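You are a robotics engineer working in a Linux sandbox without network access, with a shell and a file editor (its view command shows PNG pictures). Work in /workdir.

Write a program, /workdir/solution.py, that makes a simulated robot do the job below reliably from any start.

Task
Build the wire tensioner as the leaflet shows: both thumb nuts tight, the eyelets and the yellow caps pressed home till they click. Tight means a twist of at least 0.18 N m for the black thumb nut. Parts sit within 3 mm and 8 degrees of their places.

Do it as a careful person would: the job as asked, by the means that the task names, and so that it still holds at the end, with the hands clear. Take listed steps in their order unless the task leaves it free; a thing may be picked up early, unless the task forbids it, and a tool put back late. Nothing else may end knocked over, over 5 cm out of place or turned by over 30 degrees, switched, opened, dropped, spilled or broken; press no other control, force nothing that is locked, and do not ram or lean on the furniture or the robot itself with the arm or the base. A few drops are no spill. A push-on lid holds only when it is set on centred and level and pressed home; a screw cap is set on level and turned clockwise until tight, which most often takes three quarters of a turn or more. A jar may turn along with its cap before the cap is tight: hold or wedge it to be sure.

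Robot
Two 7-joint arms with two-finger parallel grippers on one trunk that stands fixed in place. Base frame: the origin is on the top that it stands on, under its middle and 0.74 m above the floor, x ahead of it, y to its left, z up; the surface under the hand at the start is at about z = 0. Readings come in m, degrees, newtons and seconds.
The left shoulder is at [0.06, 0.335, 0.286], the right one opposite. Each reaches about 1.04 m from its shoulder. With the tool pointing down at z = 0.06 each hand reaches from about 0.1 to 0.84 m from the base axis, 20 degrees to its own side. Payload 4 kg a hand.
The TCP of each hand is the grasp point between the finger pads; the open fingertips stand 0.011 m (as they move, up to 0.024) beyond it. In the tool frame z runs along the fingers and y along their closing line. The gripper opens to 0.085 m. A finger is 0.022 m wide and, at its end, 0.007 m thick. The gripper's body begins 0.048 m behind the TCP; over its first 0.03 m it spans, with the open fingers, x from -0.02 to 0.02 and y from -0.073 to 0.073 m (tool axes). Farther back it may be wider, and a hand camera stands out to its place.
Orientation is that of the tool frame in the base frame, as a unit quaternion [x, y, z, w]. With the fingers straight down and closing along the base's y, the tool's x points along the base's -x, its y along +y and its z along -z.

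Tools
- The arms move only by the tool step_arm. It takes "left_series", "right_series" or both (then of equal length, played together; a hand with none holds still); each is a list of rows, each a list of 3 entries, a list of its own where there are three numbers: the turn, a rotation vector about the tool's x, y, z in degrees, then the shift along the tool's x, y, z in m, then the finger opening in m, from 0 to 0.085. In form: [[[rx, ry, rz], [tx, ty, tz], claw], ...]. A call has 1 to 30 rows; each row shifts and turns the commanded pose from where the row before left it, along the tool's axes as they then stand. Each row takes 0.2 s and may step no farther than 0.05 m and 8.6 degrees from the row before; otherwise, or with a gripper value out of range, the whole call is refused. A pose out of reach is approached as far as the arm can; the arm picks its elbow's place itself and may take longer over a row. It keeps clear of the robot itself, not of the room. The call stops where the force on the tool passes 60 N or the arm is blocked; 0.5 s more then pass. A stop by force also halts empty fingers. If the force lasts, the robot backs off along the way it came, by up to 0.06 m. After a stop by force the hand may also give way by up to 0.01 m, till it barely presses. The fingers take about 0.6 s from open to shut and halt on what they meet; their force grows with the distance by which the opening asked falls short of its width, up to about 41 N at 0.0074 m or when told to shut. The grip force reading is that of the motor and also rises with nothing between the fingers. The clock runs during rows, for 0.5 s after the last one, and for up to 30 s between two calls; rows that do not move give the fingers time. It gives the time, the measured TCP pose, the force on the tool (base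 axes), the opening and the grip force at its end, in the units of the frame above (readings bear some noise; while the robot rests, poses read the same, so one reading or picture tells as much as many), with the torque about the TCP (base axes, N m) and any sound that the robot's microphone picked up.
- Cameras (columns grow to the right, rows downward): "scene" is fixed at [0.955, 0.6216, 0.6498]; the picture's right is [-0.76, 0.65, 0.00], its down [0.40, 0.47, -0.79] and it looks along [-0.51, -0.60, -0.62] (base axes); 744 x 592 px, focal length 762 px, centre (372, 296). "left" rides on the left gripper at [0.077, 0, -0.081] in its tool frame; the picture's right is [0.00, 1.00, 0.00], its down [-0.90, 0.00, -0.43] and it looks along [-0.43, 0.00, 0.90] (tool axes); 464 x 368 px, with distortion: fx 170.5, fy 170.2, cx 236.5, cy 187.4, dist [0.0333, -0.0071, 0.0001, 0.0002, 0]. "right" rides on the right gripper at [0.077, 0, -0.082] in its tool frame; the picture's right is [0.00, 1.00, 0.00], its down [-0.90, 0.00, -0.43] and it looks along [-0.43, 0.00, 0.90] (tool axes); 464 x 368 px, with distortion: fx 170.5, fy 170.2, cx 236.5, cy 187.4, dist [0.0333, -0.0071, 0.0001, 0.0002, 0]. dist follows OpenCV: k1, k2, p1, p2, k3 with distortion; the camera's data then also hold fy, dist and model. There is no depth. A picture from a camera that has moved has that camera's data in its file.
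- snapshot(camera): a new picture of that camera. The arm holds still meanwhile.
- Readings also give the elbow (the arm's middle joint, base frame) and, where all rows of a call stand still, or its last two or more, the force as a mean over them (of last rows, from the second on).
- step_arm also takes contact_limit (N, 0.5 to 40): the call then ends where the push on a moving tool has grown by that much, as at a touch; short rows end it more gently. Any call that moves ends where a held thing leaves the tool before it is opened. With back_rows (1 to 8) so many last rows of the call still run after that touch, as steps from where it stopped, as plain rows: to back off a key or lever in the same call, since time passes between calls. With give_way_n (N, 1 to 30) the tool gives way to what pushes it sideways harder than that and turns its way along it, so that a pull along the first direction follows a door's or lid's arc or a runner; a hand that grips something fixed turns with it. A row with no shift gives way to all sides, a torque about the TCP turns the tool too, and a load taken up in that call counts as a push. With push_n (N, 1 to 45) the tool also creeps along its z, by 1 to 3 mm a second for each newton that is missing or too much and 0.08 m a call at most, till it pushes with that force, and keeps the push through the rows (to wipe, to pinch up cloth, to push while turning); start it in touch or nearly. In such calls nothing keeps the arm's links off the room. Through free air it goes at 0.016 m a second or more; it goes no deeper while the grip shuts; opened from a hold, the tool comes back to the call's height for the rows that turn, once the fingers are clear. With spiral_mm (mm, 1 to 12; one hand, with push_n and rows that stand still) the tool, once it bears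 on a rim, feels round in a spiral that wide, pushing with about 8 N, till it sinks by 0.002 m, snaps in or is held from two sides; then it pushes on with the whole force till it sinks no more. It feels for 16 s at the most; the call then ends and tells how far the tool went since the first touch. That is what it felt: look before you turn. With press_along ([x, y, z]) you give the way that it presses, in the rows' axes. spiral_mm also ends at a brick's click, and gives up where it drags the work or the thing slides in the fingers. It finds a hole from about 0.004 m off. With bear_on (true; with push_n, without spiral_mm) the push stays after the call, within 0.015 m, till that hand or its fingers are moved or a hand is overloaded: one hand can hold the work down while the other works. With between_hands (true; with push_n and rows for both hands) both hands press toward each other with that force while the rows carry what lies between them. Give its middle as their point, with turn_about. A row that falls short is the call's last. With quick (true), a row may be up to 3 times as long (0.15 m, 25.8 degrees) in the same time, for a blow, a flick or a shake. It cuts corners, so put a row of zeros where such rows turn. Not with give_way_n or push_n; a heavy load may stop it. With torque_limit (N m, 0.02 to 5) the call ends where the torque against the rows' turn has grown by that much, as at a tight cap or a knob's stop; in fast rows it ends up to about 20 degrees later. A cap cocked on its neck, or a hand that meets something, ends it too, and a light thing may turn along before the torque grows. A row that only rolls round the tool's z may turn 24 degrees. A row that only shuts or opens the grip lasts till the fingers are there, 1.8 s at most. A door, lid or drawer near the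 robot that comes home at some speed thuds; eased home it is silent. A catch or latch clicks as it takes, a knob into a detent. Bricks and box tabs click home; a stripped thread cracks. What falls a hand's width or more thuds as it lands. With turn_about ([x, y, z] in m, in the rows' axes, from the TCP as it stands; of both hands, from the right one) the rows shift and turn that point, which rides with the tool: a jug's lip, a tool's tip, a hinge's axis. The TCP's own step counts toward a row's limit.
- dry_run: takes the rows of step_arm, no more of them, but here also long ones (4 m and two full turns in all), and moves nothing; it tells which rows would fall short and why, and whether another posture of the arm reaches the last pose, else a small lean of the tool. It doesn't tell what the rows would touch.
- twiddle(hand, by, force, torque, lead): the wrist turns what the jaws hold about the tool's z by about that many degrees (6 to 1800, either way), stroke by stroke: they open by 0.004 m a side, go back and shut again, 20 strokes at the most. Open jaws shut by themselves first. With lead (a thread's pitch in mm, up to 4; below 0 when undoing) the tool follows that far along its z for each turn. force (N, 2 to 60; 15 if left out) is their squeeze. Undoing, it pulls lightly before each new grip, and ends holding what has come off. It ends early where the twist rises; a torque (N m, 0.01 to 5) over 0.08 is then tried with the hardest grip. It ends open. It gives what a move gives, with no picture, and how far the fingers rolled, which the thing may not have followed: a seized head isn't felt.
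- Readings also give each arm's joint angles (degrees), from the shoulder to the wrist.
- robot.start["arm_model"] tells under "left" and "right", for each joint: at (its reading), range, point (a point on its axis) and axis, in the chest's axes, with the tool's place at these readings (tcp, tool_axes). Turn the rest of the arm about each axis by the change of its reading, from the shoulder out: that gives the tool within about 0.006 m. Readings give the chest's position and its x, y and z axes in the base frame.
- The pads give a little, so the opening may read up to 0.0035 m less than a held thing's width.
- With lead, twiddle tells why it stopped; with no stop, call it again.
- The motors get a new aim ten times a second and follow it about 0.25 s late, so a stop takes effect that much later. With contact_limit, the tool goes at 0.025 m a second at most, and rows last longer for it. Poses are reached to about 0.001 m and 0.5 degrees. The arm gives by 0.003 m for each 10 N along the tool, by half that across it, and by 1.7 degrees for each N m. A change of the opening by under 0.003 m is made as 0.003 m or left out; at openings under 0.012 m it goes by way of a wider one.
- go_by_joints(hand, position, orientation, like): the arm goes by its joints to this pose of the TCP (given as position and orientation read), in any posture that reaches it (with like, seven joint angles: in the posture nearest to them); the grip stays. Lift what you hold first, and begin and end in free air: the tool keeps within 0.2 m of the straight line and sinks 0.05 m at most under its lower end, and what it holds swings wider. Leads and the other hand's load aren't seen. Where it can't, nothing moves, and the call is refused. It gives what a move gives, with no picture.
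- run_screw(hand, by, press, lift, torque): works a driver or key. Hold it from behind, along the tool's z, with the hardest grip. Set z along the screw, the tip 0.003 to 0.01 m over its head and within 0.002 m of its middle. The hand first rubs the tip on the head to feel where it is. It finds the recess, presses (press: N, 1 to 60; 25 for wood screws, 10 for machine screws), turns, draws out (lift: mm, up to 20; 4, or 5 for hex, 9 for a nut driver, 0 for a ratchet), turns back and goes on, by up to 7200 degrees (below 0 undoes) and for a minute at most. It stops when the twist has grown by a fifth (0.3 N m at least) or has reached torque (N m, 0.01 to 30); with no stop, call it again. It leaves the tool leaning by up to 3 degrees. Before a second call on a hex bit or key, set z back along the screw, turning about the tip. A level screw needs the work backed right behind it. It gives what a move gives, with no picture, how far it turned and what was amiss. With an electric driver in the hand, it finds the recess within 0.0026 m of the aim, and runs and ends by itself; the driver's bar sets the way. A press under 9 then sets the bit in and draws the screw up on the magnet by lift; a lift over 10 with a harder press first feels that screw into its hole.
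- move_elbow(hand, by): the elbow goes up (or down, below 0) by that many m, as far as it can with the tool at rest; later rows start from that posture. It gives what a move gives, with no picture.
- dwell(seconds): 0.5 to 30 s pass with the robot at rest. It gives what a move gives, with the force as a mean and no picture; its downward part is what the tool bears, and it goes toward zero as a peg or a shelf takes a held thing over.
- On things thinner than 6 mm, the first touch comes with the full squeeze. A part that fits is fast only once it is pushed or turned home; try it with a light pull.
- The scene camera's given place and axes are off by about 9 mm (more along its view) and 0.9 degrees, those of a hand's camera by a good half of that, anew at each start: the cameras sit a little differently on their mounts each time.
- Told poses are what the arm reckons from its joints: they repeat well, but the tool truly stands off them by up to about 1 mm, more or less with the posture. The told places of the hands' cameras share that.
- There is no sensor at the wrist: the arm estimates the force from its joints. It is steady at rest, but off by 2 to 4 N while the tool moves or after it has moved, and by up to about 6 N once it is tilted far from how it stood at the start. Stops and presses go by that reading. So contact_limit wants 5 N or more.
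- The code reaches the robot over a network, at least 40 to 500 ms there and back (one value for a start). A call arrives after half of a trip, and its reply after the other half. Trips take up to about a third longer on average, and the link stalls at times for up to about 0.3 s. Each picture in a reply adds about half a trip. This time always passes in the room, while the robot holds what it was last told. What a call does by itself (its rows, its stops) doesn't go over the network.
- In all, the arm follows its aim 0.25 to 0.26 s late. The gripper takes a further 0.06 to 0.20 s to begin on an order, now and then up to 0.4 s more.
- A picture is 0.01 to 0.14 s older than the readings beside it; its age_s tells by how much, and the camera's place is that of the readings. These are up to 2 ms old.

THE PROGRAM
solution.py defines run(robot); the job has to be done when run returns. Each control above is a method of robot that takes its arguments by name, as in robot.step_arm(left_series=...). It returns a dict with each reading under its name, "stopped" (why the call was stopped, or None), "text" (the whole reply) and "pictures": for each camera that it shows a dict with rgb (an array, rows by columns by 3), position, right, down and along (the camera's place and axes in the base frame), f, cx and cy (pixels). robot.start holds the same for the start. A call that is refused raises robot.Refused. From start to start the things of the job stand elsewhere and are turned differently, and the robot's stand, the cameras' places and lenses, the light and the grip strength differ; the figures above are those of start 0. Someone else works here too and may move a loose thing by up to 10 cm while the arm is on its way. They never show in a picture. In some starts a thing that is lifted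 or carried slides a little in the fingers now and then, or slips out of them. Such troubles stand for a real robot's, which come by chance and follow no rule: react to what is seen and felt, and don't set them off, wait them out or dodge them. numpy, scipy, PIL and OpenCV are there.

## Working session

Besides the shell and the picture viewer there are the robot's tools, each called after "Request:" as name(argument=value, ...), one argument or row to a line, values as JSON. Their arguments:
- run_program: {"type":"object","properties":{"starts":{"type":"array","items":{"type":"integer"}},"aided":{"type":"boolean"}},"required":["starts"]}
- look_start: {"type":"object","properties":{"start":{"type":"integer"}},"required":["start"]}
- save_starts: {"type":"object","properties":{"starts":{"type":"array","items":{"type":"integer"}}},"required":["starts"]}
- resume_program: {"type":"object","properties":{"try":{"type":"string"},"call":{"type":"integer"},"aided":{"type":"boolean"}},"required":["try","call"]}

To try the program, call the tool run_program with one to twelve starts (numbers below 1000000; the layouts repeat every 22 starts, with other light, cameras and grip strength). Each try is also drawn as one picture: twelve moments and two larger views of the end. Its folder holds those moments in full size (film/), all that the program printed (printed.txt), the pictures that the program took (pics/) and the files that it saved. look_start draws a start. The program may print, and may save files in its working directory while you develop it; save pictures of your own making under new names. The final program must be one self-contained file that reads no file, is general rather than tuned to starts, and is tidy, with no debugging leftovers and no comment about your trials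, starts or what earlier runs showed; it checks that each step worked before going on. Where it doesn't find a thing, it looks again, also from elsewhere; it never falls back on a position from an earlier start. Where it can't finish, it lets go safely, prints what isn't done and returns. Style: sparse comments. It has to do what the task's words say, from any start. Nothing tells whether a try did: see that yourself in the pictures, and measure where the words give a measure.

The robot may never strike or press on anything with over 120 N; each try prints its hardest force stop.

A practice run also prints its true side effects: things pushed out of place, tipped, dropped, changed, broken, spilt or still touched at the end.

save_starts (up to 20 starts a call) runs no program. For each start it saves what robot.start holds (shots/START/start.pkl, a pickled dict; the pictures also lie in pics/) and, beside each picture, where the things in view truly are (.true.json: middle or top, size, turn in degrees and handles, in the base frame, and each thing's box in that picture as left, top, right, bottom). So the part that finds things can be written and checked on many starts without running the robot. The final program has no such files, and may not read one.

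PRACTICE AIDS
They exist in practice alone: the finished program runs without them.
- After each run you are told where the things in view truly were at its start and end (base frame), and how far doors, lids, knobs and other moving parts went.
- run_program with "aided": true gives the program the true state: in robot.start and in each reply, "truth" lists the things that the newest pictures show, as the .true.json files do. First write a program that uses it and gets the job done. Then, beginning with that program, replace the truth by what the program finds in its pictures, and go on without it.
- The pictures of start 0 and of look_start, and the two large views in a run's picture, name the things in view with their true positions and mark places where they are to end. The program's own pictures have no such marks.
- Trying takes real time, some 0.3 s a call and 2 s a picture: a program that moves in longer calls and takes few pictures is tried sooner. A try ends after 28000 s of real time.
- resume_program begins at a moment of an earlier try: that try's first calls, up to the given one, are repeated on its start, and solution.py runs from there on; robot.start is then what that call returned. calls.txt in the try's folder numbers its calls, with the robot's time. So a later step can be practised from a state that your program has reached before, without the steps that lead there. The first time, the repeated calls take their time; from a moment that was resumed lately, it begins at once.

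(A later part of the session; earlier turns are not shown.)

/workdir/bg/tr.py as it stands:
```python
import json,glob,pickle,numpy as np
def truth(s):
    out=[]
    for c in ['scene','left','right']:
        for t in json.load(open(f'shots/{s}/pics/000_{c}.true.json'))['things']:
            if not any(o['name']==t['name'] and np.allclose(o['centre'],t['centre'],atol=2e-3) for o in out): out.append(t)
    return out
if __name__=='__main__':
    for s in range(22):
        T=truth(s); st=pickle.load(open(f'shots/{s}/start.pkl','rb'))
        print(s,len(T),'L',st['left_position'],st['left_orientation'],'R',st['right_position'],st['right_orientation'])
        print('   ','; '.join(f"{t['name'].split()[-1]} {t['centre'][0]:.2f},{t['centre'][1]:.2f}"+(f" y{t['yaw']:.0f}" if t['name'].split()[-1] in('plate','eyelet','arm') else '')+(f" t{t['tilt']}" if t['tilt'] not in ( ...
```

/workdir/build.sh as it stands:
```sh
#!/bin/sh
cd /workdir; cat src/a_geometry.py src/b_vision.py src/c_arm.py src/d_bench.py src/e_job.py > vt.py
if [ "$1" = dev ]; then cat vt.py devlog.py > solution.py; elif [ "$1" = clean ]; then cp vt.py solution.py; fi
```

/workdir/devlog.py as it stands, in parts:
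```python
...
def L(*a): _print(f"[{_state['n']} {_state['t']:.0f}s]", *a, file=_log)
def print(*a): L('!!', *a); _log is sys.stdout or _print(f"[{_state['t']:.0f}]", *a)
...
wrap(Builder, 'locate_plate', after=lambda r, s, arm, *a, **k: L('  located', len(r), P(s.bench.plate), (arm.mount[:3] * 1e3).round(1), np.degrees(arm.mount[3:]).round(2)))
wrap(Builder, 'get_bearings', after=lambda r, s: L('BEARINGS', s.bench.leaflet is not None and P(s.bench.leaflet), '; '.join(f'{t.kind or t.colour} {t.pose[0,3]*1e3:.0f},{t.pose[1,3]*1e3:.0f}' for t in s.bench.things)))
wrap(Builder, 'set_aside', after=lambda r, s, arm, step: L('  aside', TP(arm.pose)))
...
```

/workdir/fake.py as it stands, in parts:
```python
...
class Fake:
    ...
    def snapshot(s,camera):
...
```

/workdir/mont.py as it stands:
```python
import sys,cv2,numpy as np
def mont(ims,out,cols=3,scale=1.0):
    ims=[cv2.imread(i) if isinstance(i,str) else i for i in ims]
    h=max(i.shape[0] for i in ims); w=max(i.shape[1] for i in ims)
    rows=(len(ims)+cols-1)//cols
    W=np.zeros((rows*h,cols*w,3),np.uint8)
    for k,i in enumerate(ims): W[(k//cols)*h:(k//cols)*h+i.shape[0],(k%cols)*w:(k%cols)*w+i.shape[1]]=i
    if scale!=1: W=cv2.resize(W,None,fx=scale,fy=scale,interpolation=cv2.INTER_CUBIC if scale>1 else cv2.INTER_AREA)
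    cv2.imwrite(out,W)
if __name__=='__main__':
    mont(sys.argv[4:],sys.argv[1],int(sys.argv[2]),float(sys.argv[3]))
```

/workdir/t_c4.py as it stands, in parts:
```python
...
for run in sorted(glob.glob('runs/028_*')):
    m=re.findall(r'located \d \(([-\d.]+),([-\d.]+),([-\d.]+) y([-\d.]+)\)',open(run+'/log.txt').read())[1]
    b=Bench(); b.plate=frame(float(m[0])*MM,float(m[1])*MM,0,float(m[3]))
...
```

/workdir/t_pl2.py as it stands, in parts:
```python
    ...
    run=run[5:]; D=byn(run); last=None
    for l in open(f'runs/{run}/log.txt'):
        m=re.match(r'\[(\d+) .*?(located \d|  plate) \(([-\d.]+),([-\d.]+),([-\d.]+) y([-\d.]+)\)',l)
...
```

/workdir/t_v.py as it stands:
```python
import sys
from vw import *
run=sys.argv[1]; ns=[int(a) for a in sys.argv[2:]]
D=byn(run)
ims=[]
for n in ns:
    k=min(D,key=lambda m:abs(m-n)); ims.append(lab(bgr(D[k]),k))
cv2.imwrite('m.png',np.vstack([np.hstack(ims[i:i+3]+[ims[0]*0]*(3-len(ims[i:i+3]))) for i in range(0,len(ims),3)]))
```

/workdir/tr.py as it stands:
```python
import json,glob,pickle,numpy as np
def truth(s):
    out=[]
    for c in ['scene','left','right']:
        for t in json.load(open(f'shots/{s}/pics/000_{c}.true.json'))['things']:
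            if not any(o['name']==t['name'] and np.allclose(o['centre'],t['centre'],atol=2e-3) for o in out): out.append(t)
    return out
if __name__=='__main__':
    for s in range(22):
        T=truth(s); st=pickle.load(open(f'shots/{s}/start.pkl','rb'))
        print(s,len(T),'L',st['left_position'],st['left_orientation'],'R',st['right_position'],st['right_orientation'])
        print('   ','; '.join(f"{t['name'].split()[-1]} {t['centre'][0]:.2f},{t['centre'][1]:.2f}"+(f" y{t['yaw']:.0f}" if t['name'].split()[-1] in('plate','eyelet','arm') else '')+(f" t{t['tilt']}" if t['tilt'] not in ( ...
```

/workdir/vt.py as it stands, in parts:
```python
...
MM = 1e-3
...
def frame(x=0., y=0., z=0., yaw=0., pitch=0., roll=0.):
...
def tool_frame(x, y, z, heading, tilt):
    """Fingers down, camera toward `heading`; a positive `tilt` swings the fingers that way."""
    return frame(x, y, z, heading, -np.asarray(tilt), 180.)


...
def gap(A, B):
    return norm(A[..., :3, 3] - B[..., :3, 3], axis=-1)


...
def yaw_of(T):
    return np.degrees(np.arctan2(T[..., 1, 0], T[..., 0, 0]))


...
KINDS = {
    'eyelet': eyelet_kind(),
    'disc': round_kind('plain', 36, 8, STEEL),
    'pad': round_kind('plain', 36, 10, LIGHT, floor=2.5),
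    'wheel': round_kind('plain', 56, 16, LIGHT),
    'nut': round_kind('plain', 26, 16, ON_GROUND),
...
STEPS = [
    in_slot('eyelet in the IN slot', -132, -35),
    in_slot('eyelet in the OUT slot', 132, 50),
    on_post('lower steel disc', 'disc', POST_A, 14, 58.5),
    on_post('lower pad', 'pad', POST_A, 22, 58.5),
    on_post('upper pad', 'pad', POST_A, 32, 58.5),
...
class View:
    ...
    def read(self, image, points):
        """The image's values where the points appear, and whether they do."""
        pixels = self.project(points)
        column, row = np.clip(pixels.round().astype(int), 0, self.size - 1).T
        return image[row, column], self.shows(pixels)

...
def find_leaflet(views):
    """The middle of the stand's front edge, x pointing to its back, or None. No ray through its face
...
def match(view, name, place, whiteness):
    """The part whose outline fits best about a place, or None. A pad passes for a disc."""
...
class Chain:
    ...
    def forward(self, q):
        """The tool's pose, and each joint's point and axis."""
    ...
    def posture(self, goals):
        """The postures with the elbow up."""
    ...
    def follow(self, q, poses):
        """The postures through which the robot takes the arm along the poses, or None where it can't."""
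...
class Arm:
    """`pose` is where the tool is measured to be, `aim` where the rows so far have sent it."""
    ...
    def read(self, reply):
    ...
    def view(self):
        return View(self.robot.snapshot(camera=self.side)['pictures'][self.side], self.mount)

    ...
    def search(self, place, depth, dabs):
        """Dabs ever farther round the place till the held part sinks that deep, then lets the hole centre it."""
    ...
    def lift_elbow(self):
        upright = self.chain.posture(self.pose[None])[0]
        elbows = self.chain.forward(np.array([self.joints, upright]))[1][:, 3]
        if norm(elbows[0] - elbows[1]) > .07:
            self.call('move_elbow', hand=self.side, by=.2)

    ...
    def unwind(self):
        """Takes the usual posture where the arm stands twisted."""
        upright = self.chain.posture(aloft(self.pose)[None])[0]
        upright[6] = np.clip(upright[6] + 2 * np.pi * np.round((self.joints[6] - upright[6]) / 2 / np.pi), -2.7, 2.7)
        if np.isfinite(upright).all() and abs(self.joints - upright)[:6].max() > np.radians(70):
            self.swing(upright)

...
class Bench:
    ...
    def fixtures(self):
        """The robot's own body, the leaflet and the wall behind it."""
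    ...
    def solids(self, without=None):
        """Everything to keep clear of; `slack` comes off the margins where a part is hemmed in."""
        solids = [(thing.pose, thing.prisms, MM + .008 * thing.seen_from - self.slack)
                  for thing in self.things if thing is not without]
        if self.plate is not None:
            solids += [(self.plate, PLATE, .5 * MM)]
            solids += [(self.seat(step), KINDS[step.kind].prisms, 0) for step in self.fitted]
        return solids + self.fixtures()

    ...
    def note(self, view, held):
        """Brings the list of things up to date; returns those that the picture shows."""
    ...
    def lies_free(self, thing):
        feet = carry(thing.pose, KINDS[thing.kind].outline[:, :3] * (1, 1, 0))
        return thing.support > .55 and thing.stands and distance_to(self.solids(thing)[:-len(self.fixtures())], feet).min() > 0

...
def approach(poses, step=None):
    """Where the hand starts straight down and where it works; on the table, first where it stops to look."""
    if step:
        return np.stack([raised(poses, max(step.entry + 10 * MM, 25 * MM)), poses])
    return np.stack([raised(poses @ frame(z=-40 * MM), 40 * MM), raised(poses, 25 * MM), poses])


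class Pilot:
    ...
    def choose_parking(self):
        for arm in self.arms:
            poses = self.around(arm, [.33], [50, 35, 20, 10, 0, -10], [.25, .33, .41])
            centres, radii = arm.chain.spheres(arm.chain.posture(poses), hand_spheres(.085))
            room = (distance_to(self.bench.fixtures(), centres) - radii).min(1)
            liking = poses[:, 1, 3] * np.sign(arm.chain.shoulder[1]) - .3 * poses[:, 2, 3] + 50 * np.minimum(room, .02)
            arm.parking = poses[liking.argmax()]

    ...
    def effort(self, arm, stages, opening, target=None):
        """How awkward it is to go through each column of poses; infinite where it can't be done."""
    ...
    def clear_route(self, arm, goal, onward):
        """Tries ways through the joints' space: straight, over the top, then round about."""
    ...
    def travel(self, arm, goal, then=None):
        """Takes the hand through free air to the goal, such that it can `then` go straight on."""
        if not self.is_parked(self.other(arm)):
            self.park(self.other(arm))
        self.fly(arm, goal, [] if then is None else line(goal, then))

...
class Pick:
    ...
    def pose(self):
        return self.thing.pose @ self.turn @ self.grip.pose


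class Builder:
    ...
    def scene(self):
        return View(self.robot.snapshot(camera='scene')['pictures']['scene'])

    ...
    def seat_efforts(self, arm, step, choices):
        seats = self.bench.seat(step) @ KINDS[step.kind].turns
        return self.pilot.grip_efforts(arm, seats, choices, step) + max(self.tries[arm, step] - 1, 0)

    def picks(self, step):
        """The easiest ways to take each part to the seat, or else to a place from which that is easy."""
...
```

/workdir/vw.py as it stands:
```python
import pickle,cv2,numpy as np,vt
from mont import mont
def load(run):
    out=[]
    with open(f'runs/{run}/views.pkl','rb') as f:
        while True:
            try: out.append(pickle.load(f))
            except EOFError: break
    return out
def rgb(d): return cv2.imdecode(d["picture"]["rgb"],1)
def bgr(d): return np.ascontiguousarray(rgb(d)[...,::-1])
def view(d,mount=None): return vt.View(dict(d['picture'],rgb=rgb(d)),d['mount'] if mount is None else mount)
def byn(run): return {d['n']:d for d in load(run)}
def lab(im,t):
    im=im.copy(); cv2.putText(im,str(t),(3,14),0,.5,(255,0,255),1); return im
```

View /workdir/m.png

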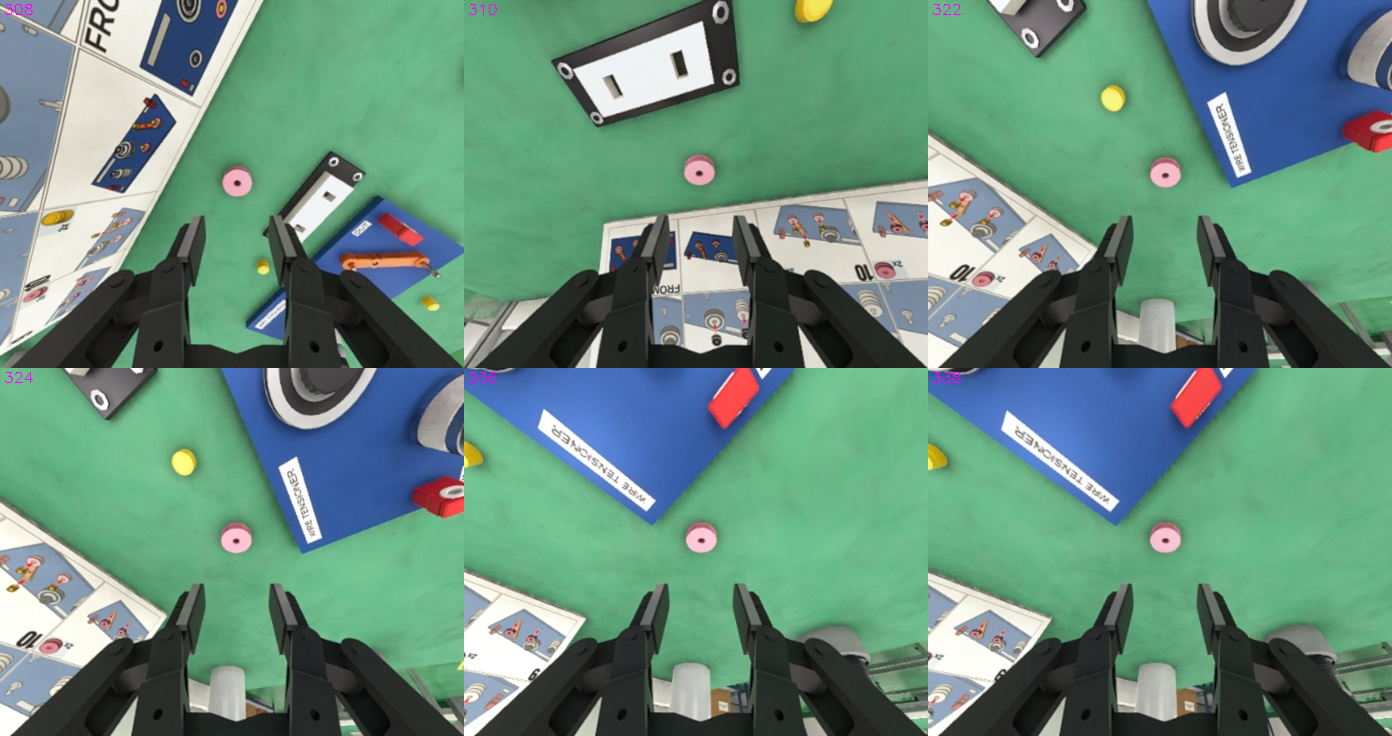

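```bash
cd /workdir && ls shots | tr '\n' ' '; grep -n "plate (" runs/031_start68/log.txt | tail -3 | cut -c1-200; grep -n "plate (" runs/031_start82/log.txt | tail -2 | cut -c1-200; ls runs/031_start68 | head -20; sed -n 1,60p fake.py
```

```text
0 1 10 11 12 13 14 15 16 17 18 19 2 20 21 22 23 24 25 26 27 28 29 3 30 31 32 33 34 35 36 37 38 39 4 5 6 7 8 9 200:[272 586s]     plate (547.6,-54.1,0.0 y-0.0) [([0.548, -0.054], 0.0)] uncovered  lever 
214:[297 806s]     plate (547.0,-52.9,0.0 y0.0) [([0.548, -0.054], 0.0)] uncovered 0 lever 
220:[306 816s]     plate (547.3,-53.0,0.0 y0.0) [([0.548, -0.054], 0.0)] uncovered  lever (-0.1,-0.4,0.0 y-1.2)
835:[556 1215s]     plate (454.2,169.4,0.0 y-11.2) [([0.452, 0.17], -11.0)] uncovered 0 lever (0.4,-0.6,0.0 y-0.5)
848:[564 1225s]     plate (454.2,169.4,0.0 y-11.2) [([0.452, 0.17], -11.0)] uncovered  lever (0.3,-0.5,0.0 y-0.5)
calls.txt
film
film.png
log.txt
pics
printed.txt
solution.py
views.pkl
"""A rough local stand-in for the robot, to shake out the logic."""
import pickle,sys,time,json,importlib
import numpy as np, cv2
from numpy.linalg import inv,norm
from scipy.spatial.transform import Rotation
import vt
from vt import frame,carry,raised,nudge,block,cylinder,MM,KINDS,STEPS,Chain,View,distance_to,gap,turn
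from tr import truth
COL={'eyelet':(215,35,35),'disc':(165,168,170),'pad':(245,245,240),'wheel':(190,190,190),'nut':(48,48,50),'lever':(240,130,40),'pulley':(245,160,190),'cap':(245,210,40)}
class Obj:
    def __init__(s,kind,pose): s.kind,s.pose,s.step,s.home,s.turned=kind,pose,None,False,0
    def parts(s):
        K=KINDS[s.kind]; out=[(p,COL[s.kind]) for p in K.prisms]
        if s.kind=='eyelet': out+=[(cylinder(-10,0,7,0,13),(240,240,240))]
        if s.kind=='lever': out+=[(cylinder(-41.5,0,3.5,9,10.05),(60,35,15)),(cylinder(-11.5,0,3.2,7,8.05),(60,35,15))]; out[3]=(out[3][0],(150,150,150))
        if K.is_round and s.kind!='cap': out+=[(cylinder(0,0,3.5,1,K.height*1e3+.05),(60,60,60))]
        return out
def cast(o,d,p):
    x,y,a,b,r,z0,z1=p; o=o-(x,y,0)
    with np.errstate(all='ignore'):
        t0,t1=(z0-o[2])/d[...,2],(z1-o[2])/d[...,2]; lo,hi=np.minimum(t0,t1),np.maximum(t0,t1); top=lo.copy()
        if r:
            A=d[...,0]**2+d[...,1]**2; B=o[0]*d[...,0]+o[1]*d[...,1]; D=np.sqrt(B*B-A*(o[0]**2+o[1]**2-r*r))
            lo=np.maximum(lo,(-B-D)/A); hi=np.minimum(hi,(-B+D)/A)
        else:
            for k,h in((0,a),(1,b)):
                t0,t1=(-h-o[k])/d[...,k],(h-o[k])/d[...,k]; lo=np.maximum(lo,np.minimum(t0,t1)); hi=np.minimum(hi,np.maximum(t0,t1))
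        return np.where((lo<hi)&(lo>0),lo,np.inf),lo==top
class Fake:
    class Refused(Exception): pass
    def __init__(s,n,trouble=0,seed=0):
        s.rng=np.random.default_rng(n+1000*seed); s.trouble=trouble; s.start=st=pickle.load(open(f'shots/{n}/start.pkl','rb')); s.t=0; s.calls=0; s.pics=0; s.bad=[]; s.text=[]
        T=truth(n); s.objs=[]; s.off={p:s.rng.normal(0,.0007,2) for p in STEPS}
        s.leaflet=vt.find_leaflet([View(p) for p in st['pictures'].values()])
        for t in T:
            k=t['name'].split()[-1].replace('arm','lever'); P=frame(*t['centre'][:2],0,t['yaw'])
            if k=='plate': s.plate=P
            elif k!='leaflet': s.objs.append(Obj(k,P))
        for k in KINDS:
            while sum(o.kind==k for o in s.objs)<sum(p.kind==k for p in STEPS): s.objs.append(Obj(k,s.freeplace(s.plate[:3,3],.3)))
        s.ch={h:Chain(st['arm_model'][h],frame(*st['chest position'])) for h in('left','right')}
        s.q={h:np.radians(st[h+'_joint angles']) for h in s.ch}; s.cmd={h:s.tool(h) for h in s.ch}; s.open={h:.085 for h in s.ch}; s.held={h:None for h in s.ch}; s.f={h:0. for h in s.ch}
        s.cam={h:inv(s.tool(h))@View(st['pictures'][h]).told for h in s.ch}; s.err={h:np.r_[s.rng.normal(0,.002,3),s.rng.normal(0,.004,3)] for h in s.ch}; s.rays={}
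    def freeplace(s,c,r,skip=None):
        b=vt.Bench(); b.leaflet=s.leaflet
        while True:
            p=c*(1,1,0)+np.r_[s.rng.uniform(-r,r,2),0]
            if distance_to([(o.pose,KINDS[o.kind].prisms,0) for o in s.objs if o is not skip]+[(s.plate,vt.PLATE,0)]+b.fixtures(),p)>.055 and p[0]>.05: return frame(*p,s.rng.uniform(0,360))
            r*=1.01
    def tool(s,h): return s.ch[h].forward(s.q[h][None])[0][0]
    def reply(s,stopped=None,**k):
        s.calls+=1; r=dict(stopped=stopped,text='\n'.join(s.text),time=s.t,pictures={}); s.text=[]
        for h in s.ch:
            T=s.tool(h); r.update({h+'_position':T[:3,3].round(4).tolist(),h+'_orientation':Rotation.from_matrix(T[:3,:3]).as_quat().round(3).tolist(),h+'_joint angles':np.degrees(s.q[h]).round(1).tolist(),h+'_ft_force':[0,0,s.f[h]],h+'_opening':s.open[h],h+'_grasp_force':0})
        r.update(k); return r
    def scenery(s):
        L=s.leaflet; face=L@frame(pitch=-55)
        out=[(s.plate,p,(25,60,150) if i==0 else (150,150,150)) for i,p in enumerate(vt.PLATE)]+[(s.plate,p+(0,0,0,0,0,-1e-4,5e-5),(235,235,235)) for p in vt.LABELS]
        out+=[(face,block(161.5,0,323,420,-2,0),(235,235,230))]+[(face,block(x,y,30,60,-1,.1),(90,130,210)) for x in(45,135,225) for y in(-155,-52,52,155)]
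        b=vt.Bench(); b.leaflet=L
```

Request:
save_starts(
  starts=[68,82],
)

```text
shots/68: start.pkl, pics/000_scene.true.json, pics/000_right.true.json, pics/000_left.true.json
shots/82: start.pkl, pics/000_scene.true.json, pics/000_right.true.json, pics/000_left.true.json
```

```bash
cd /workdir && ./build.sh dev && cat > t_r.py <<'EOF'
import sys,pickle
from vw import *
from vt import *
class R:
    class Refused(Exception): pass
def state(run,n,upto,leaflet,plate,nfit):
    r=R(); r.start=pickle.load(open(f'shots/{n}/start.pkl','rb'))
    b=Builder(r); bench=b.bench; bench.leaflet=leaflet; bench.plate=plate; b.pilot.choose_parking()
    bench.fitted=STEPS[:nfit]
    return b
if __name__=='__main__':
    b=state('031_start68',68,0,frame(.5761,.2448,0,85.9),frame(.5473,-.053,0,0),10); bench=b.bench
    D=byn('031_start68')
    for n in (306,322,336):
        bench.things=[]
        print(n,[(t.kind,t.colour,t.pose[:3,3].round(3),round(t.support,2)) for t in bench.note(view(D[n]),[])])
        step=STEPS[10]
        print([b.seat_efforts(a,step,KINDS['pulley'].fitting).min() for a in b.arms])
        for p in b.picks(step): print(p.arm.side,p.direct,p.effort,bench.lies_free(p.thing))
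    b=state('031_start82',82,0,frame(.512,-.2343,0,-87.4),frame(.4542,.1694,0,-11.2),11); bench=b.bench
    D=byn('031_start82'); step=STEPS[11]
    print([b.seat_efforts(a,step,KINDS['pulley'].fitting).min() for a in b.arms])
    for n in [k for k in D if k>555][:8]:
        print(n,[(t.kind,t.colour,t.pose[:3,3].round(3).tolist(),round(t.support,2)) for t in bench.note(view(D[n]),[])])
        for p in b.picks(step): print(p.arm.side,p.direct,p.effort,bench.lies_free(p.thing))
EOF
python t_r.py
```

```text
306 [('cap', 'yellow', array([0.536, 0.073, 0.   ]), np.float64(0.97)), ('pulley', 'pink', array([0.83 , 0.039, 0.   ]), np.float64(1.0)), ('cap', 'yellow', array([ 0.601, -0.197,  0.   ]), np.float64(0.94)), (None, 'plain', array([0.837, 0.047, 0.   ]), 0.0)]
[np.float64(0.579216480276092), np.float64(0.5731611348709402)]
left False 5.842646713999308 False
right False 5.219804402275284 False
322 [('pulley', 'pink', array([0.449, 0.076, 0.   ]), np.float64(1.0)), ('cap', 'yellow', array([0.533, 0.074, 0.   ]), np.float64(0.81)), (None, 'plain', array([0.441, 0.081, 0.   ]), 0.0)]
[np.float64(0.579216480276092), np.float64(0.5731611348709402)]
left False 3.849814264877219 False
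right False 3.951191857935771 False
336 [('pulley', 'pink', array([ 0.35 , -0.001,  0.   ]), np.float64(0.97)), (None, 'plain', array([0.344, 0.005, 0.   ]), 0.0)]
[np.float64(0.579216480276092), np.float64(0.5731611348709402)]
left False 3.9374793642269132 False
right False 4.313798483978263 False
[np.float64(0.22386458004254917), np.float64(0.270425523911982)]
556 [('pulley', 'pink', [0.289, -0.033, 0.0], np.float64(0.84))]
left True 1.864808342709058 True
left False 3.2771755714356376 True
right True 2.952232828351845 True
right False 3.3897590402606497 True
564 [('pulley', 'pink', [0.288, -0.033, 0.0], np.float64(1.0))]
left True 1.8734616730914802 True
left False 3.27781499047939 True
right True 2.9456511123958107 True
right False 3.3888710714541483 True
566 [('pulley', 'pink', [0.288, -0.033, 0.0], np.float64(1.0))]
left True 1.8688366547320976 True
left False 3.277507109019172 True
right True 2.9547567948824627 True
right False 3.3902258277358897 True
568 [('cap', 'yellow', [0.397, -0.148, 0.0], np.float64(0.94)), ('pulley', 'pink', [0.288, -0.033, 0.0], np.float64(0.97)), ('cap', 'yellow', [0.275, 0.039, 0.0], np.float64(0.91)), (None, 'plain', [0.598, 0.439, 0.0], 0.0)]
left True 1.8649836237799344 True
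left False 3.277283460548049 True
right True 2.966976616533493 True
right False 3.392095925758726 True
570 [('cap', 'yellow', [0.397, -0.149, 0.0], np.float64(0.94)), ('cap', 'yellow', [0.275, 0.039, 0.0], np.float64(0.91))]
left True 1.8649836237799344 True
left False 3.277283460548049 True
right True 2.966976616533493 True
right False 3.392095925758726 True
573 [('pulley', 'pink', [0.288, -0.033, 0.0], np.float64(0.97)), ('cap', 'yellow', [0.397, -0.149, 0.0], np.float64(1.0)), (None, 'plain', [0.347, -0.073, 0.0], 0.0)]
left False 6.252222435896654 False
right False 7.261833926371815 False
576 [('cap', 'yellow', [0.275, 0.039, 0.0], np.float64(0.97)), ('pulley', 'pink', [0.288, -0.034, 0.0], np.float64(1.0)), (None, 'plain', [0.495, 0.454, 0.0], 0.0)]
left False 6.229381463015464 False
right False 7.259176717659688 False
578 [('cap', 'yellow', [0.275, 0.039, 0.0], np.float64(1.0)), ('pulley', 'pink', [0.288, -0.034, 0.0], np.float64(1.0)), (None, 'plain', [0.496, 0.453, 0.0], 0.0)]
left False 6.226577823120634 False
right False 7.260409277663262 False
```

```bash
cd /workdir && cat > rp.py <<'EOF'
"""Replays a run's pictures through the bench."""
import sys,re,pickle
from vw import *
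from vt import *
import vt
def replay(run,upto=10**9,each=None):
    log=open(f'runs/{run}/log.txt').read().splitlines()
    ev=[]
    for l in log:
        m=re.match(r'\[(\d+) \d+s\] (.*)',l)
        if m: ev.append((int(m[1]),m[2].strip()))
    bench=Bench(); names=[s.name for s in STEPS]
    def pose(t):
        m=re.search(r'\(([-\d.]+),([-\d.]+),([-\d.]+) y([-\d.]+)\)',t); return frame(float(m[1])*MM,float(m[2])*MM,float(m[3])*MM,float(m[4]))
    bench.leaflet=pose([t for n,t in ev if t.startswith('BEARINGS')][0]); bench.plate=pose([t for n,t in ev if t.startswith('located')][0])
    i=0; step=None
    for d in load(run):
        if d['n']>upto: break
        while i<len(ev) and ev[i][0]<d['n']:
            t=ev[i][1]; i+=1
            if t.startswith('STEP'): step=STEPS[names.index(t[5:t.index(' real')])]; bench.fitted=STEPS[:STEPS.index(step)]
            elif t.startswith(('plate (','located')): bench.plate=pose(t)
            elif t.startswith('threaded True'): bench.fitted=STEPS[:STEPS.index(step)+1]
            elif t.startswith('took'):
                p=pose(t); bench.things=[x for x in bench.things if gap(x.pose,p)>.008 or not x.kind]
            elif t.startswith('!!') and re.search('slipped|not where it was|that is no|found no|not stayed',t) and 'plate is' not in t: bench.sought=step.kind
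        v=view(d); held=[(d['load'][0],d['pose']@d['load'][1])] if d['load'] else []
        shown=bench.note(v,held)
        if each: each(d,v,bench,shown)
    return bench
def S(t): return f"{t.kind or '?'+t.colour}({t.pose[0,3]*1e3:.0f},{t.pose[1,3]*1e3:.0f},{t.pose[2,3]*1e3:.0f} s{t.support:.2f} w{t.whiteness:.2f}"+(f" {t.prisms[0][2]*2e3:.0f}x{t.prisms[0][3]*2e3:.0f}" if not t.kind else '')+f" d{t.seen_from:.2f})"
if __name__=='__main__':
    run=sys.argv[1]; a,b=int(sys.argv[2]),int(sys.argv[3])
    def each(d,v,bench,shown):
        if d['n']>=a: print(d['n'],d['where'][-3:-1],' '.join(S(t) for t in shown))
    bench=replay(run,b,each); print('ALL',' '.join(S(t) for t in bench.things))
EOF
python rp.py 031_start82 530 576;  python rp.py 031_start82 176 200; grep -n "disc is not where" runs/031_start82/log.txt | head -3;  python t_v.py 031_start82 556 564 573 190 194 198
```

```text
532 ['follow_plate', 'look'] cap(397,-149,0 s0.97 w0.61 d0.28) pulley(288,-34,0 s1.00 w0.90 d0.25) ?plain(353,-78,0 s0.00 w0.38 81x139 d0.24)
535 ['take', 'look'] cap(271,38,0 s0.78 w0.74 d0.29) cap(203,-49,0 s1.00 w0.65 d0.30) pulley(150,117,0 s0.94 w0.87 d0.20)
541 ['set_aside', 'look'] cap(398,-148,0 s0.34 w0.61 d0.29) pulley(288,-34,0 s1.00 w0.90 d0.25) cap(277,38,0 s0.97 w0.74 d0.28)
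547 ['set_aside', 'look'] cap(277,38,0 s1.00 w0.74 d0.28) pulley(426,0,0 s0.97 w0.99 d0.20)
549 ['take', 'look'] cap(277,38,0 s1.00 w0.74 d0.28) pulley(426,0,0 s0.94 w0.99 d0.21)
553 ['put_on', 'take'] cap(279,38,0 s0.66 w0.74 d0.24)
556 ['follow_plate', 'look'] pulley(288,-34,0 s1.00 w0.90 d0.25)
564 ['follow_plate', 'look'] pulley(288,-34,0 s1.00 w0.90 d0.25)
566 ['tidy_hands', 'find_plate_again'] pulley(288,-34,0 s1.00 w0.90 d0.25)
568 ['locate_plate', 'views_of_plate'] cap(398,-148,0 s0.34 w0.61 d0.29) pulley(288,-34,0 s1.00 w0.90 d0.25) cap(279,38,0 s0.66 w0.74 d0.24) ?plain(598,439,0 s0.00 w0.70 62x39 d0.42)
570 ['locate_plate', 'views_of_plate'] cap(398,-148,0 s0.34 w0.61 d0.29) cap(279,38,0 s0.66 w0.74 d0.24)
573 ['locate_plate', 'views_of_plate'] pulley(288,-34,0 s1.00 w0.90 d0.25) cap(398,-148,0 s0.34 w0.61 d0.29) ?plain(353,-78,0 s0.00 w0.38 81x139 d0.24)
576 ['locate_plate', 'views_of_plate'] cap(279,38,0 s0.66 w0.74 d0.24) pulley(288,-34,0 s1.00 w0.90 d0.25) ?plain(495,454,0 s0.00 w0.70 54x38 d0.37)
ALL cap(279,38,0 s0.66 w0.74 d0.24) cap(203,-49,0 s1.00 w0.65 d0.30) cap(398,-148,0 s0.34 w0.61 d0.29) pulley(288,-34,0 s1.00 w0.90 d0.25) ?yellow(432,497,0 s0.00 w0.97 130x19 d0.48) ?plain(353,-78,0 s0.00 w0.38 81x139 d0.24) ?yellow(572,476,0 s0.00 w0.90 160x21 d0.55) pad(302,-26,18 s0.53 w0.40 d0.41) ?plain(598,439,0 s0.00 w0.70 62x39 d0.42) ?plain(495,454,0 s0.00 w0.70 54x38 d0.37)
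177 ['follow_plate', 'look'] cap(209,-48,0 s1.00 w0.77 d0.33) pulley(289,-34,0 s0.50 w0.90 d0.29) cap(280,38,0 s0.91 w0.77 d0.25) lever(77,108,0 s0.70 w0.84 d0.42) pulley(151,118,0 s1.00 w0.93 d0.36) nut(515,-87,0 s0.62 w0.19 d0.17) pad(540,-35,0 s0.53 w0.96 d0.14)
179 ['take', 'look'] cap(209,-48,0 s1.00 w0.76 d0.33) cap(400,-148,0 s1.00 w0.76 d0.32) pad(538,-34,0 s0.69 w0.96 d0.21)
183 ['put_on', 'take'] 
186 ['follow_plate', 'look'] pulley(289,-34,0 s0.50 w0.90 d0.29) lever(77,108,0 s0.77 w0.84 d0.42) pulley(151,118,0 s1.00 w0.93 d0.36) nut(515,-87,0 s0.62 w0.19 d0.17)
197 ['follow_plate', 'look'] cap(209,-48,0 s1.00 w0.76 d0.33) pulley(289,-34,0 s0.50 w0.90 d0.29) cap(280,38,0 s0.91 w0.77 d0.25) lever(77,108,0 s0.67 w0.84 d0.42) pulley(151,118,0 s1.00 w0.93 d0.36) nut(515,-87,0 s0.62 w0.19 d0.17)
ALL wheel(722,9,0 s0.97 w0.70 d0.26) pulley(151,118,0 s1.00 w0.93 d0.36) cap(280,38,0 s0.91 w0.77 d0.25) lever(77,108,0 s0.67 w0.84 d0.42) cap(209,-48,0 s1.00 w0.76 d0.33) cap(400,-148,0 s1.00 w0.76 d0.32) nut(515,-87,0 s0.62 w0.19 d0.17) pulley(289,-34,0 s0.50 w0.90 d0.29) ?yellow(432,497,0 s0.00 w0.97 130x19 d0.48) ?plain(356,478,0 s0.00 w0.74 54x72 d0.47) nut(743,-78,0 s0.78 w0.21 d0.21) disc(764,154,0 s1.00 w0.50 d0.30) pad(841,181,0 s0.94 w0.98 d0.35) ?plain(130,120,0 s0.00 w0.43 35x40 d0.40) ?plain(352,-80,0 s0.00 w0.98 53x144 d0.24) ?plain(537,437,0 s0.00 w0.65 47x35 d0.34) ?plain(650,438,0 s0.00 w0.63 54x36 d0.34) ?plain(765,436,0 s0.00 w0.69 53x39 d0.38)
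360:[250 398s] !! the disc is not where it was
367:[254 404s] !! the disc is not where it was
374:[258 409s] !! the disc is not where it was
```

View /workdir/m.png

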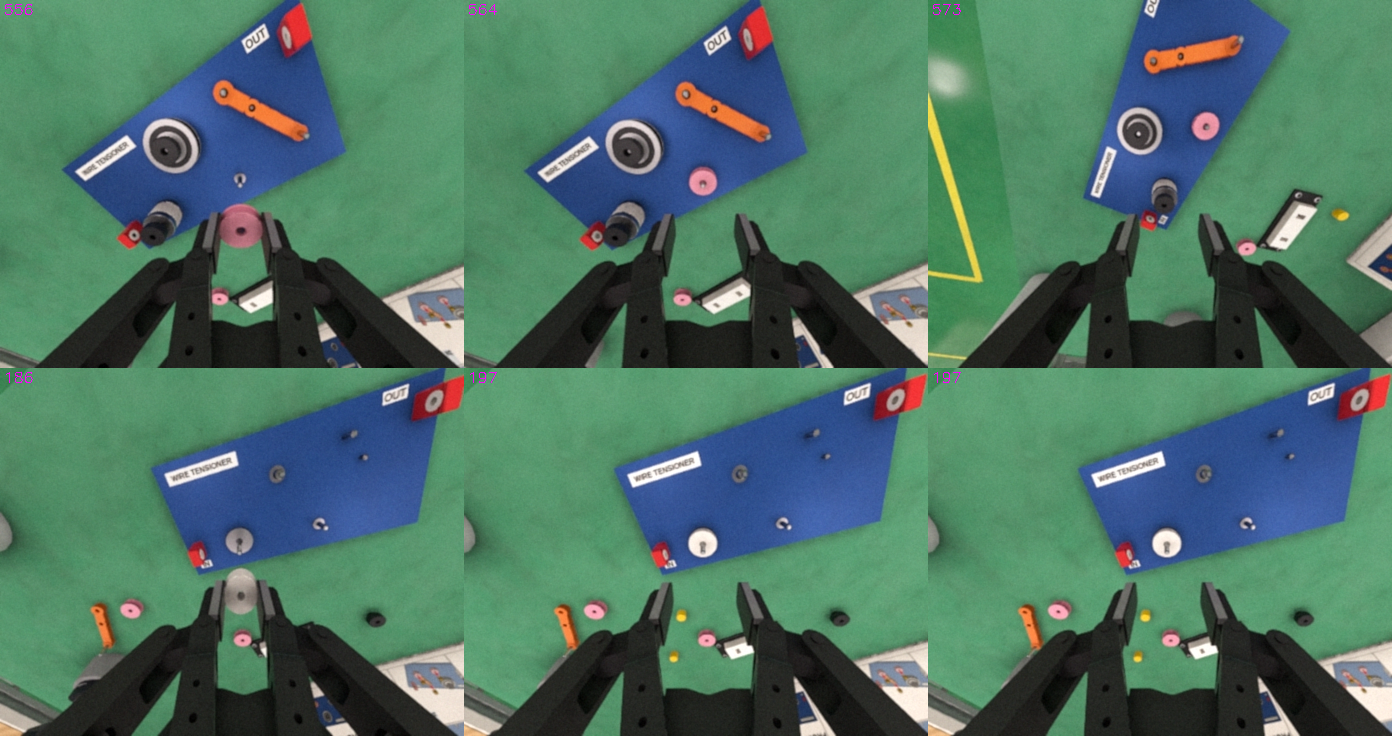

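```bash
cd /workdir && sed -n 27,31p runs/031_start82/calls.txt | cut -c1-200; cat > solution.py <<'EOF'
def run(robot):
    print(robot.start['text'])
    robot.snapshot(camera='scene')
EOF
```

```text
27 41.2 s step_arm
28 41.4 s snapshot
29 41.7 s dry_run
30 44.4 s step_arm
31 46.3 s move_elbow
```

Request:
resume_program(
  try="031_start82",
  call=29,
)

```text
start 82: the program ran to its end; ended at 42 s after 1 calls; force stops 0; side effects: none; picture: runs/033_start82/film.png
truly, at the start (base frame, m): tensioner plate middle [0.452, 0.172, 0.029], turned -11.0 degrees; steel pressure disc middle [0.762, 0.156, 0.004], turned 45.0 degrees; white wiper pad middle [0.836, 0.184, 0.005], turned 11.0 degrees; white wiper pad middle [0.538, -0.032, 0.005], turned 71.0 degrees; steel pressure disc middle [0.437, -0.023, 0.004], turned 142.0 degrees; tension wheel middle [0.721, 0.012, 0.008], turned 88.0 degrees; orange dancer arm middle [0.075, 0.106, 0.016], turned -122.0 degrees; pink guide pulley middle [0.287, -0.034, 0.006], turned -131.0 degrees; pink guide pulley middle [0.149, 0.117, 0.006], turned 20.0 degrees; black thumb nut middle [0.515, -0.086, 0.008], turned 175.0 degrees; black thumb nut middle [0.743, -0.077, 0.008], turned -47.0 degrees; yellow retaining cap middle [0.397, -0.15, 0.007], turned 38.0 degrees; yellow retaining cap middle [0.273, 0.038, 0.007], turned 4.0 degrees; yellow retaining cap middle [0.205, -0.051, 0.007], turned 171.0 degrees; red wire eyelet middle [0.605, -0.11, 0.007], turned 47.0 degrees; red wire eyelet middle [0.607, 0.008, 0.007], turned 71.0 degrees
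truly, at the end (base frame, m): tensioner plate middle [0.452, 0.172, 0.029], turned -11.0 degrees; steel pressure disc middle [0.762, 0.156, 0.004], turned 45.0 degrees; white wiper pad middle [0.836, 0.184, 0.005], turned 11.0 degrees; white wiper pad middle [0.538, -0.032, 0.005], turned 71.0 degrees; steel pressure disc middle [0.437, -0.023, 0.004], turned 142.0 degrees; tension wheel middle [0.721, 0.012, 0.008], turned 88.0 degrees; orange dancer arm middle [0.075, 0.106, 0.016], turned -122.0 degrees; pink guide pulley middle [0.287, -0.034, 0.006], turned -131.0 degrees; pink guide pulley middle [0.149, 0.117, 0.006], turned 20.0 degrees; black thumb nut middle [0.515, -0.086, 0.008], turned 175.0 degrees; black thumb nut middle [0.743, -0.077, 0.008], turned -47.0 degrees; yellow retaining cap middle [0.397, -0.15, 0.007], turned 38.0 degrees; yellow retaining cap middle [0.273, 0.038, 0.007], turned 4.0 degrees; yellow retaining cap middle [0.205, -0.051, 0.007], turned 171.0 degrees; red wire eyelet middle [0.605, -0.11, 0.007], turned 47.0 degrees; red wire eyelet middle [0.607, 0.008, 0.007], turned 71.0 degrees
every row is in reach
```

```bash
cd /workdir && awk '$2>55 && $2<67' runs/031_start82/calls.txt | cut -c1-200
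```

```text
38 56.8 s step_arm
39 57.0 s snapshot
40 57.6 s dry_run
41 63.6 s step_arm
42 63.9 s dry_run
43 66.4 s step_arm
44 66.5 s snapshot
```

Request:
resume_program(
  try="031_start82",
  call=41,
)

```text
start 82: the program ran to its end; ended at 64 s after 1 calls; force stops 0; side effects: none; picture: runs/034_start82/film.png
truly, at the start (base frame, m): tensioner plate middle [0.452, 0.172, 0.029], turned -11.0 degrees; steel pressure disc middle [0.762, 0.156, 0.004], turned 45.0 degrees; white wiper pad middle [0.836, 0.184, 0.005], turned 11.0 degrees; white wiper pad middle [0.538, -0.032, 0.005], turned 71.0 degrees; steel pressure disc middle [0.437, -0.023, 0.004], turned 142.0 degrees; tension wheel middle [0.721, 0.012, 0.008], turned 88.0 degrees; orange dancer arm middle [0.075, 0.106, 0.016], turned -122.0 degrees; pink guide pulley middle [0.287, -0.034, 0.006], turned -131.0 degrees; pink guide pulley middle [0.149, 0.117, 0.006], turned 20.0 degrees; black thumb nut middle [0.515, -0.086, 0.008], turned 175.0 degrees; black thumb nut middle [0.743, -0.077, 0.008], turned -47.0 degrees; yellow retaining cap middle [0.397, -0.15, 0.007], turned 38.0 degrees; yellow retaining cap middle [0.273, 0.038, 0.007], turned 4.0 degrees; yellow retaining cap middle [0.205, -0.051, 0.007], turned 171.0 degrees; red wire eyelet middle [0.605, -0.11, 0.007], turned 47.0 degrees; red wire eyelet middle [0.607, 0.008, 0.007], turned 71.0 degrees
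truly, at the end (base frame, m): tensioner plate middle [0.452, 0.172, 0.029], turned -11.0 degrees; steel pressure disc middle [0.762, 0.156, 0.004], turned 45.0 degrees; white wiper pad middle [0.836, 0.184, 0.005], turned 11.0 degrees; white wiper pad middle [0.538, -0.032, 0.005], turned 71.0 degrees; steel pressure disc middle [0.437, -0.023, 0.004], turned 142.0 degrees; tension wheel middle [0.721, 0.012, 0.008], turned 88.0 degrees; orange dancer arm middle [0.075, 0.106, 0.016], turned -122.0 degrees; pink guide pulley middle [0.287, -0.034, 0.006], turned -131.0 degrees; pink guide pulley middle [0.149, 0.117, 0.006], turned 20.0 degrees; black thumb nut middle [0.515, -0.086, 0.008], turned 175.0 degrees; black thumb nut middle [0.743, -0.077, 0.008], turned -47.0 degrees; yellow retaining cap middle [0.397, -0.15, 0.007], turned 38.0 degrees; yellow retaining cap middle [0.273, 0.038, 0.007], turned 4.0 degrees; yellow retaining cap middle [0.205, -0.051, 0.007], turned 171.0 degrees; red wire eyelet middle [0.605, -0.11, 0.007], turned 47.0 degrees; red wire eyelet middle [0.607, 0.008, 0.007], turned 71.0 degrees
time: 63.6
left_position: [0.2682, 0.5865, 0.2494]
left_orientation: [0.906, 0.423, 0.001, 0.0]
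left_ft_force: [1.1, 0.2, 0.8]
left_wrist_torque: [-0.12, 0.21, -0.12]
left_opening: 0.0851
left_grasp_force: 0.0
left_joint angles: [-14.5, 7.5, 41.6, 111.5, -5.7, 62.9, 8.4]
left_elbow: [0.115, 0.3511, 0.7018]
right_position: [0.5989, -0.0273, 0.171]
right_orientation: [0.729, 0.529, 0.355, -0.247]
right_ft_force: [0.3, -3.0, 2.0]
right_wrist_torque: [-0.09, 0.11, 0.23]
right_opening: 0.0352
right_grasp_force: 0.0
right_joint angles: [-11.6, 44.8, -32.6, 100.8, -61.1, 25.3, 117.8]
right_elbow: [0.347, -0.3957, 0.5871]
right joints allow a turn about the tool's z of: [300.0, -170.0]
the right upper arm leant on something, up to 46 N
chest position: [0.0001, 0.0, 0.2857]
chest axes: [[1.0, 0.0, 0.0], [0.0, 1.0, 0.0], [0.0, 0.0, 1.0]]
hardest press of base, trunk or arm so far: 42 N
stops so far: 1
stopped in row 22 (right hand): the arm was blocked (upper arm on something outside); the commanded pose is now the measured one
```

```bash
cd /workdir && ./build.sh dev && cat > t_e.py <<'EOF'
from t_r import *
b=state('031_start82',82,0,frame(.512,-.2343,0,-87.4),frame(.4542,.1694,0,-11.2),0); bench=b.bench
arm=b.arms[1]; L=b.arms[0]
L.joints=np.radians([-14.5, 7.5, 41.6, 111.5, -5.7, 62.9, 8.4])
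arm.joints=np.radians([34, 34, 25, 76, -21, 49, 15]); arm.pose=arm.aim=tool_frame(.678,-.110,.260,20,25); arm.claw=arm.opening=.035
arm.allows=lambda p: True
goal=approach(tool_frame(.603,-.010,.025,70,50))[0]
print(goal[:3,3])
poses=b.pilot.clear_route(arm,goal,[])
trail=arm.chain.follow(arm.joints,poses)
el=arm.chain.forward(trail)[1][:,3]
for p,q,e in zip(poses,trail,el): print((p[:3,3]*1e3).round(), round(float(yaw_of(p))), round(np.degrees(np.arcsin(p[2,0]))), np.degrees(q).round(), (e*1e3).round())
print(np.degrees(arm.chain.posture(goal[None])).round(), np.degrees(arm.chain.limits))
print(bench.fixtures()[-1][0].round(3))
EOF
python t_e.py
```

```text
[ 0.59251989 -0.03879385  0.0907115 ]
[ 687. -106.  293.] 20 25 [ 33.  34.  26.  70. -21.  55.  14.] [ 260. -206.  635.]
[ 692. -104.  326.] 20 25 [ 32.  34.  26.  64. -20.  60.  13.] [ 261. -209.  635.]
[ 694. -103.  360.] 20 25 [ 32.  33.  26.  58. -20.  67.  12.] [ 263. -212.  635.]
[ 692. -104.  394.] 20 25 [ 31.  33.  27.  52. -20.  73.  10.] [ 264. -215.  636.]
[ 687. -106.  428.] 20 25 [ 30.  33.  27.  46. -20.  79.   9.] [ 265. -217.  636.]
[ 678. -110.  460.] 20 25 [ 30.  33.  28.  39. -19.  85.   8.] [ 266. -220.  636.]
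[ 678. -110.  460.] 20 25 [ 30.  33.  28.  39. -19.  85.   8.] [ 266. -220.  636.]
[ 676. -101.  447.] 25 25 [ 27.  33.  25.  42. -22.  84.  15.] [ 269. -229.  637.]
[672. -92. 433.] 31 26 [ 25.  33.  22.  45. -25.  81.  22.] [ 270. -238.  639.]
[667. -82. 419.] 36 27 [ 23.  32.  19.  50. -28.  78.  29.] [ 269. -248.  642.]
[660. -72. 403.] 41 30 [ 21.  31.  15.  55. -32.  75.  38.] [ 267. -258.  645.]
[652. -62. 386.] 46 33 [ 18.  30.  12.  61. -36.  71.  47.] [ 265. -268.  648.]
[642. -53. 367.] 51 37 [ 16.  30.   8.  68. -40.  66.  57.] [ 262. -279.  651.]
[630. -44. 346.] 56 42 [ 12.  29.   4.  76. -46.  60.  69.] [ 260. -291.  654.]
[614. -39. 320.] 62 47 [  9.  28.  -0.  85. -53.  54.  84.] [ 257. -305.  657.]
[593. -39. 291.] 70 50 [  5.  27.  -5.  96. -61.  47. 101.] [ 253. -318.  660.]
[593. -39. 291.] 70 50 [  5.  27.  -5.  96. -61.  47. 101.] [ 253. -318.  660.]
[596. -33. 257.] 70 51 [  4.  31.  -7.  97. -65.  45. 108.] [ 278. -321.  646.]
[599. -30. 224.] 70 52 [  2.  35.  -9.  99. -69.  42. 115.] [ 301. -325.  631.]
[600. -29. 191.] 70 52 [  1.  39. -11. 100. -74.  40. 122.] [ 323. -329.  615.]
[599. -31. 156.] 70 52 [  0.  42. -12. 102. -78.  37. 129.] [ 343. -334.  597.]
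[597. -34. 123.] 70 51 [ -1.  46. -14. 103. -83.  35. 136.] [ 361. -338.  580.]
[593. -39.  91.] 70 50 [ -1.  49. -15. 104. -87.  33. 143.] [ 377. -342.  562.]
[[  9.  48.   0. 105. -93.  42. 143.]] [[-175. -126. -175.    2. -175. -117. -175.]
 [ 175.  126.  175.  145.  175.  117.  175.]]
[[ 0.     1.     0.     0.   ]
 [-1.     0.     0.    -0.445]
 [ 0.     0.     1.     0.   ]
 [ 0.     0.     0.     1.   ]]
```

```bash
cd /workdir && cat > x4.py <<'EOF'

import pickle
def run(robot):
    b = Builder(robot); pilot = b.pilot; data = []
    b.bench.leaflet = find_leaflet([b.scene()] + [arm.first_view for arm in b.arms])
    pilot.choose_parking()
    rng = np.random.default_rng(int(abs(b.arms[0].chain.zero).sum() * 1e4))
    def play(arm, poses, **o):
        size = 30 if rng.random() < .4 else 3
        for i in range(0, len(poses), size):
            q = arm.joints; p0 = arm.pose
            _play(arm, poses[i:i + size], **o)
            data.append(dict(side=arm.side, q0=q, p0=p0, poses=poses[i:i + size], q1=arm.joints, p1=arm.pose, stopped=arm.stopped, size=size))
            if arm.stopped: break
    _play = Arm.play; Arm.play = play
    for arm in b.arms:
        arm.unwind(); arm.lift_elbow()
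    for arm in b.arms:
        for k in range(24):
            n = 60
            poses = tool_frame(rng.uniform(.2, .8, n), rng.uniform(-.25, .25, n), rng.uniform(.1, .25, n), rng.uniform(0, 360, n), rng.choice([0, 0, 15, -30, 50, 50], n))
            e = pilot.effort(arm, poses[None], .04)
            ok = np.flatnonzero(e < 3.5)
            if len(ok):
                with suppress(Retry): pilot.travel(arm, poses[ok[0]])
    pickle.dump((robot.start['arm_model'], robot.start['chest position'], robot.start['chest axes'], data), open('data.pkl', 'wb'))
EOF
cat vt.py x4.py > solution.py
```

```text
(no output)
```

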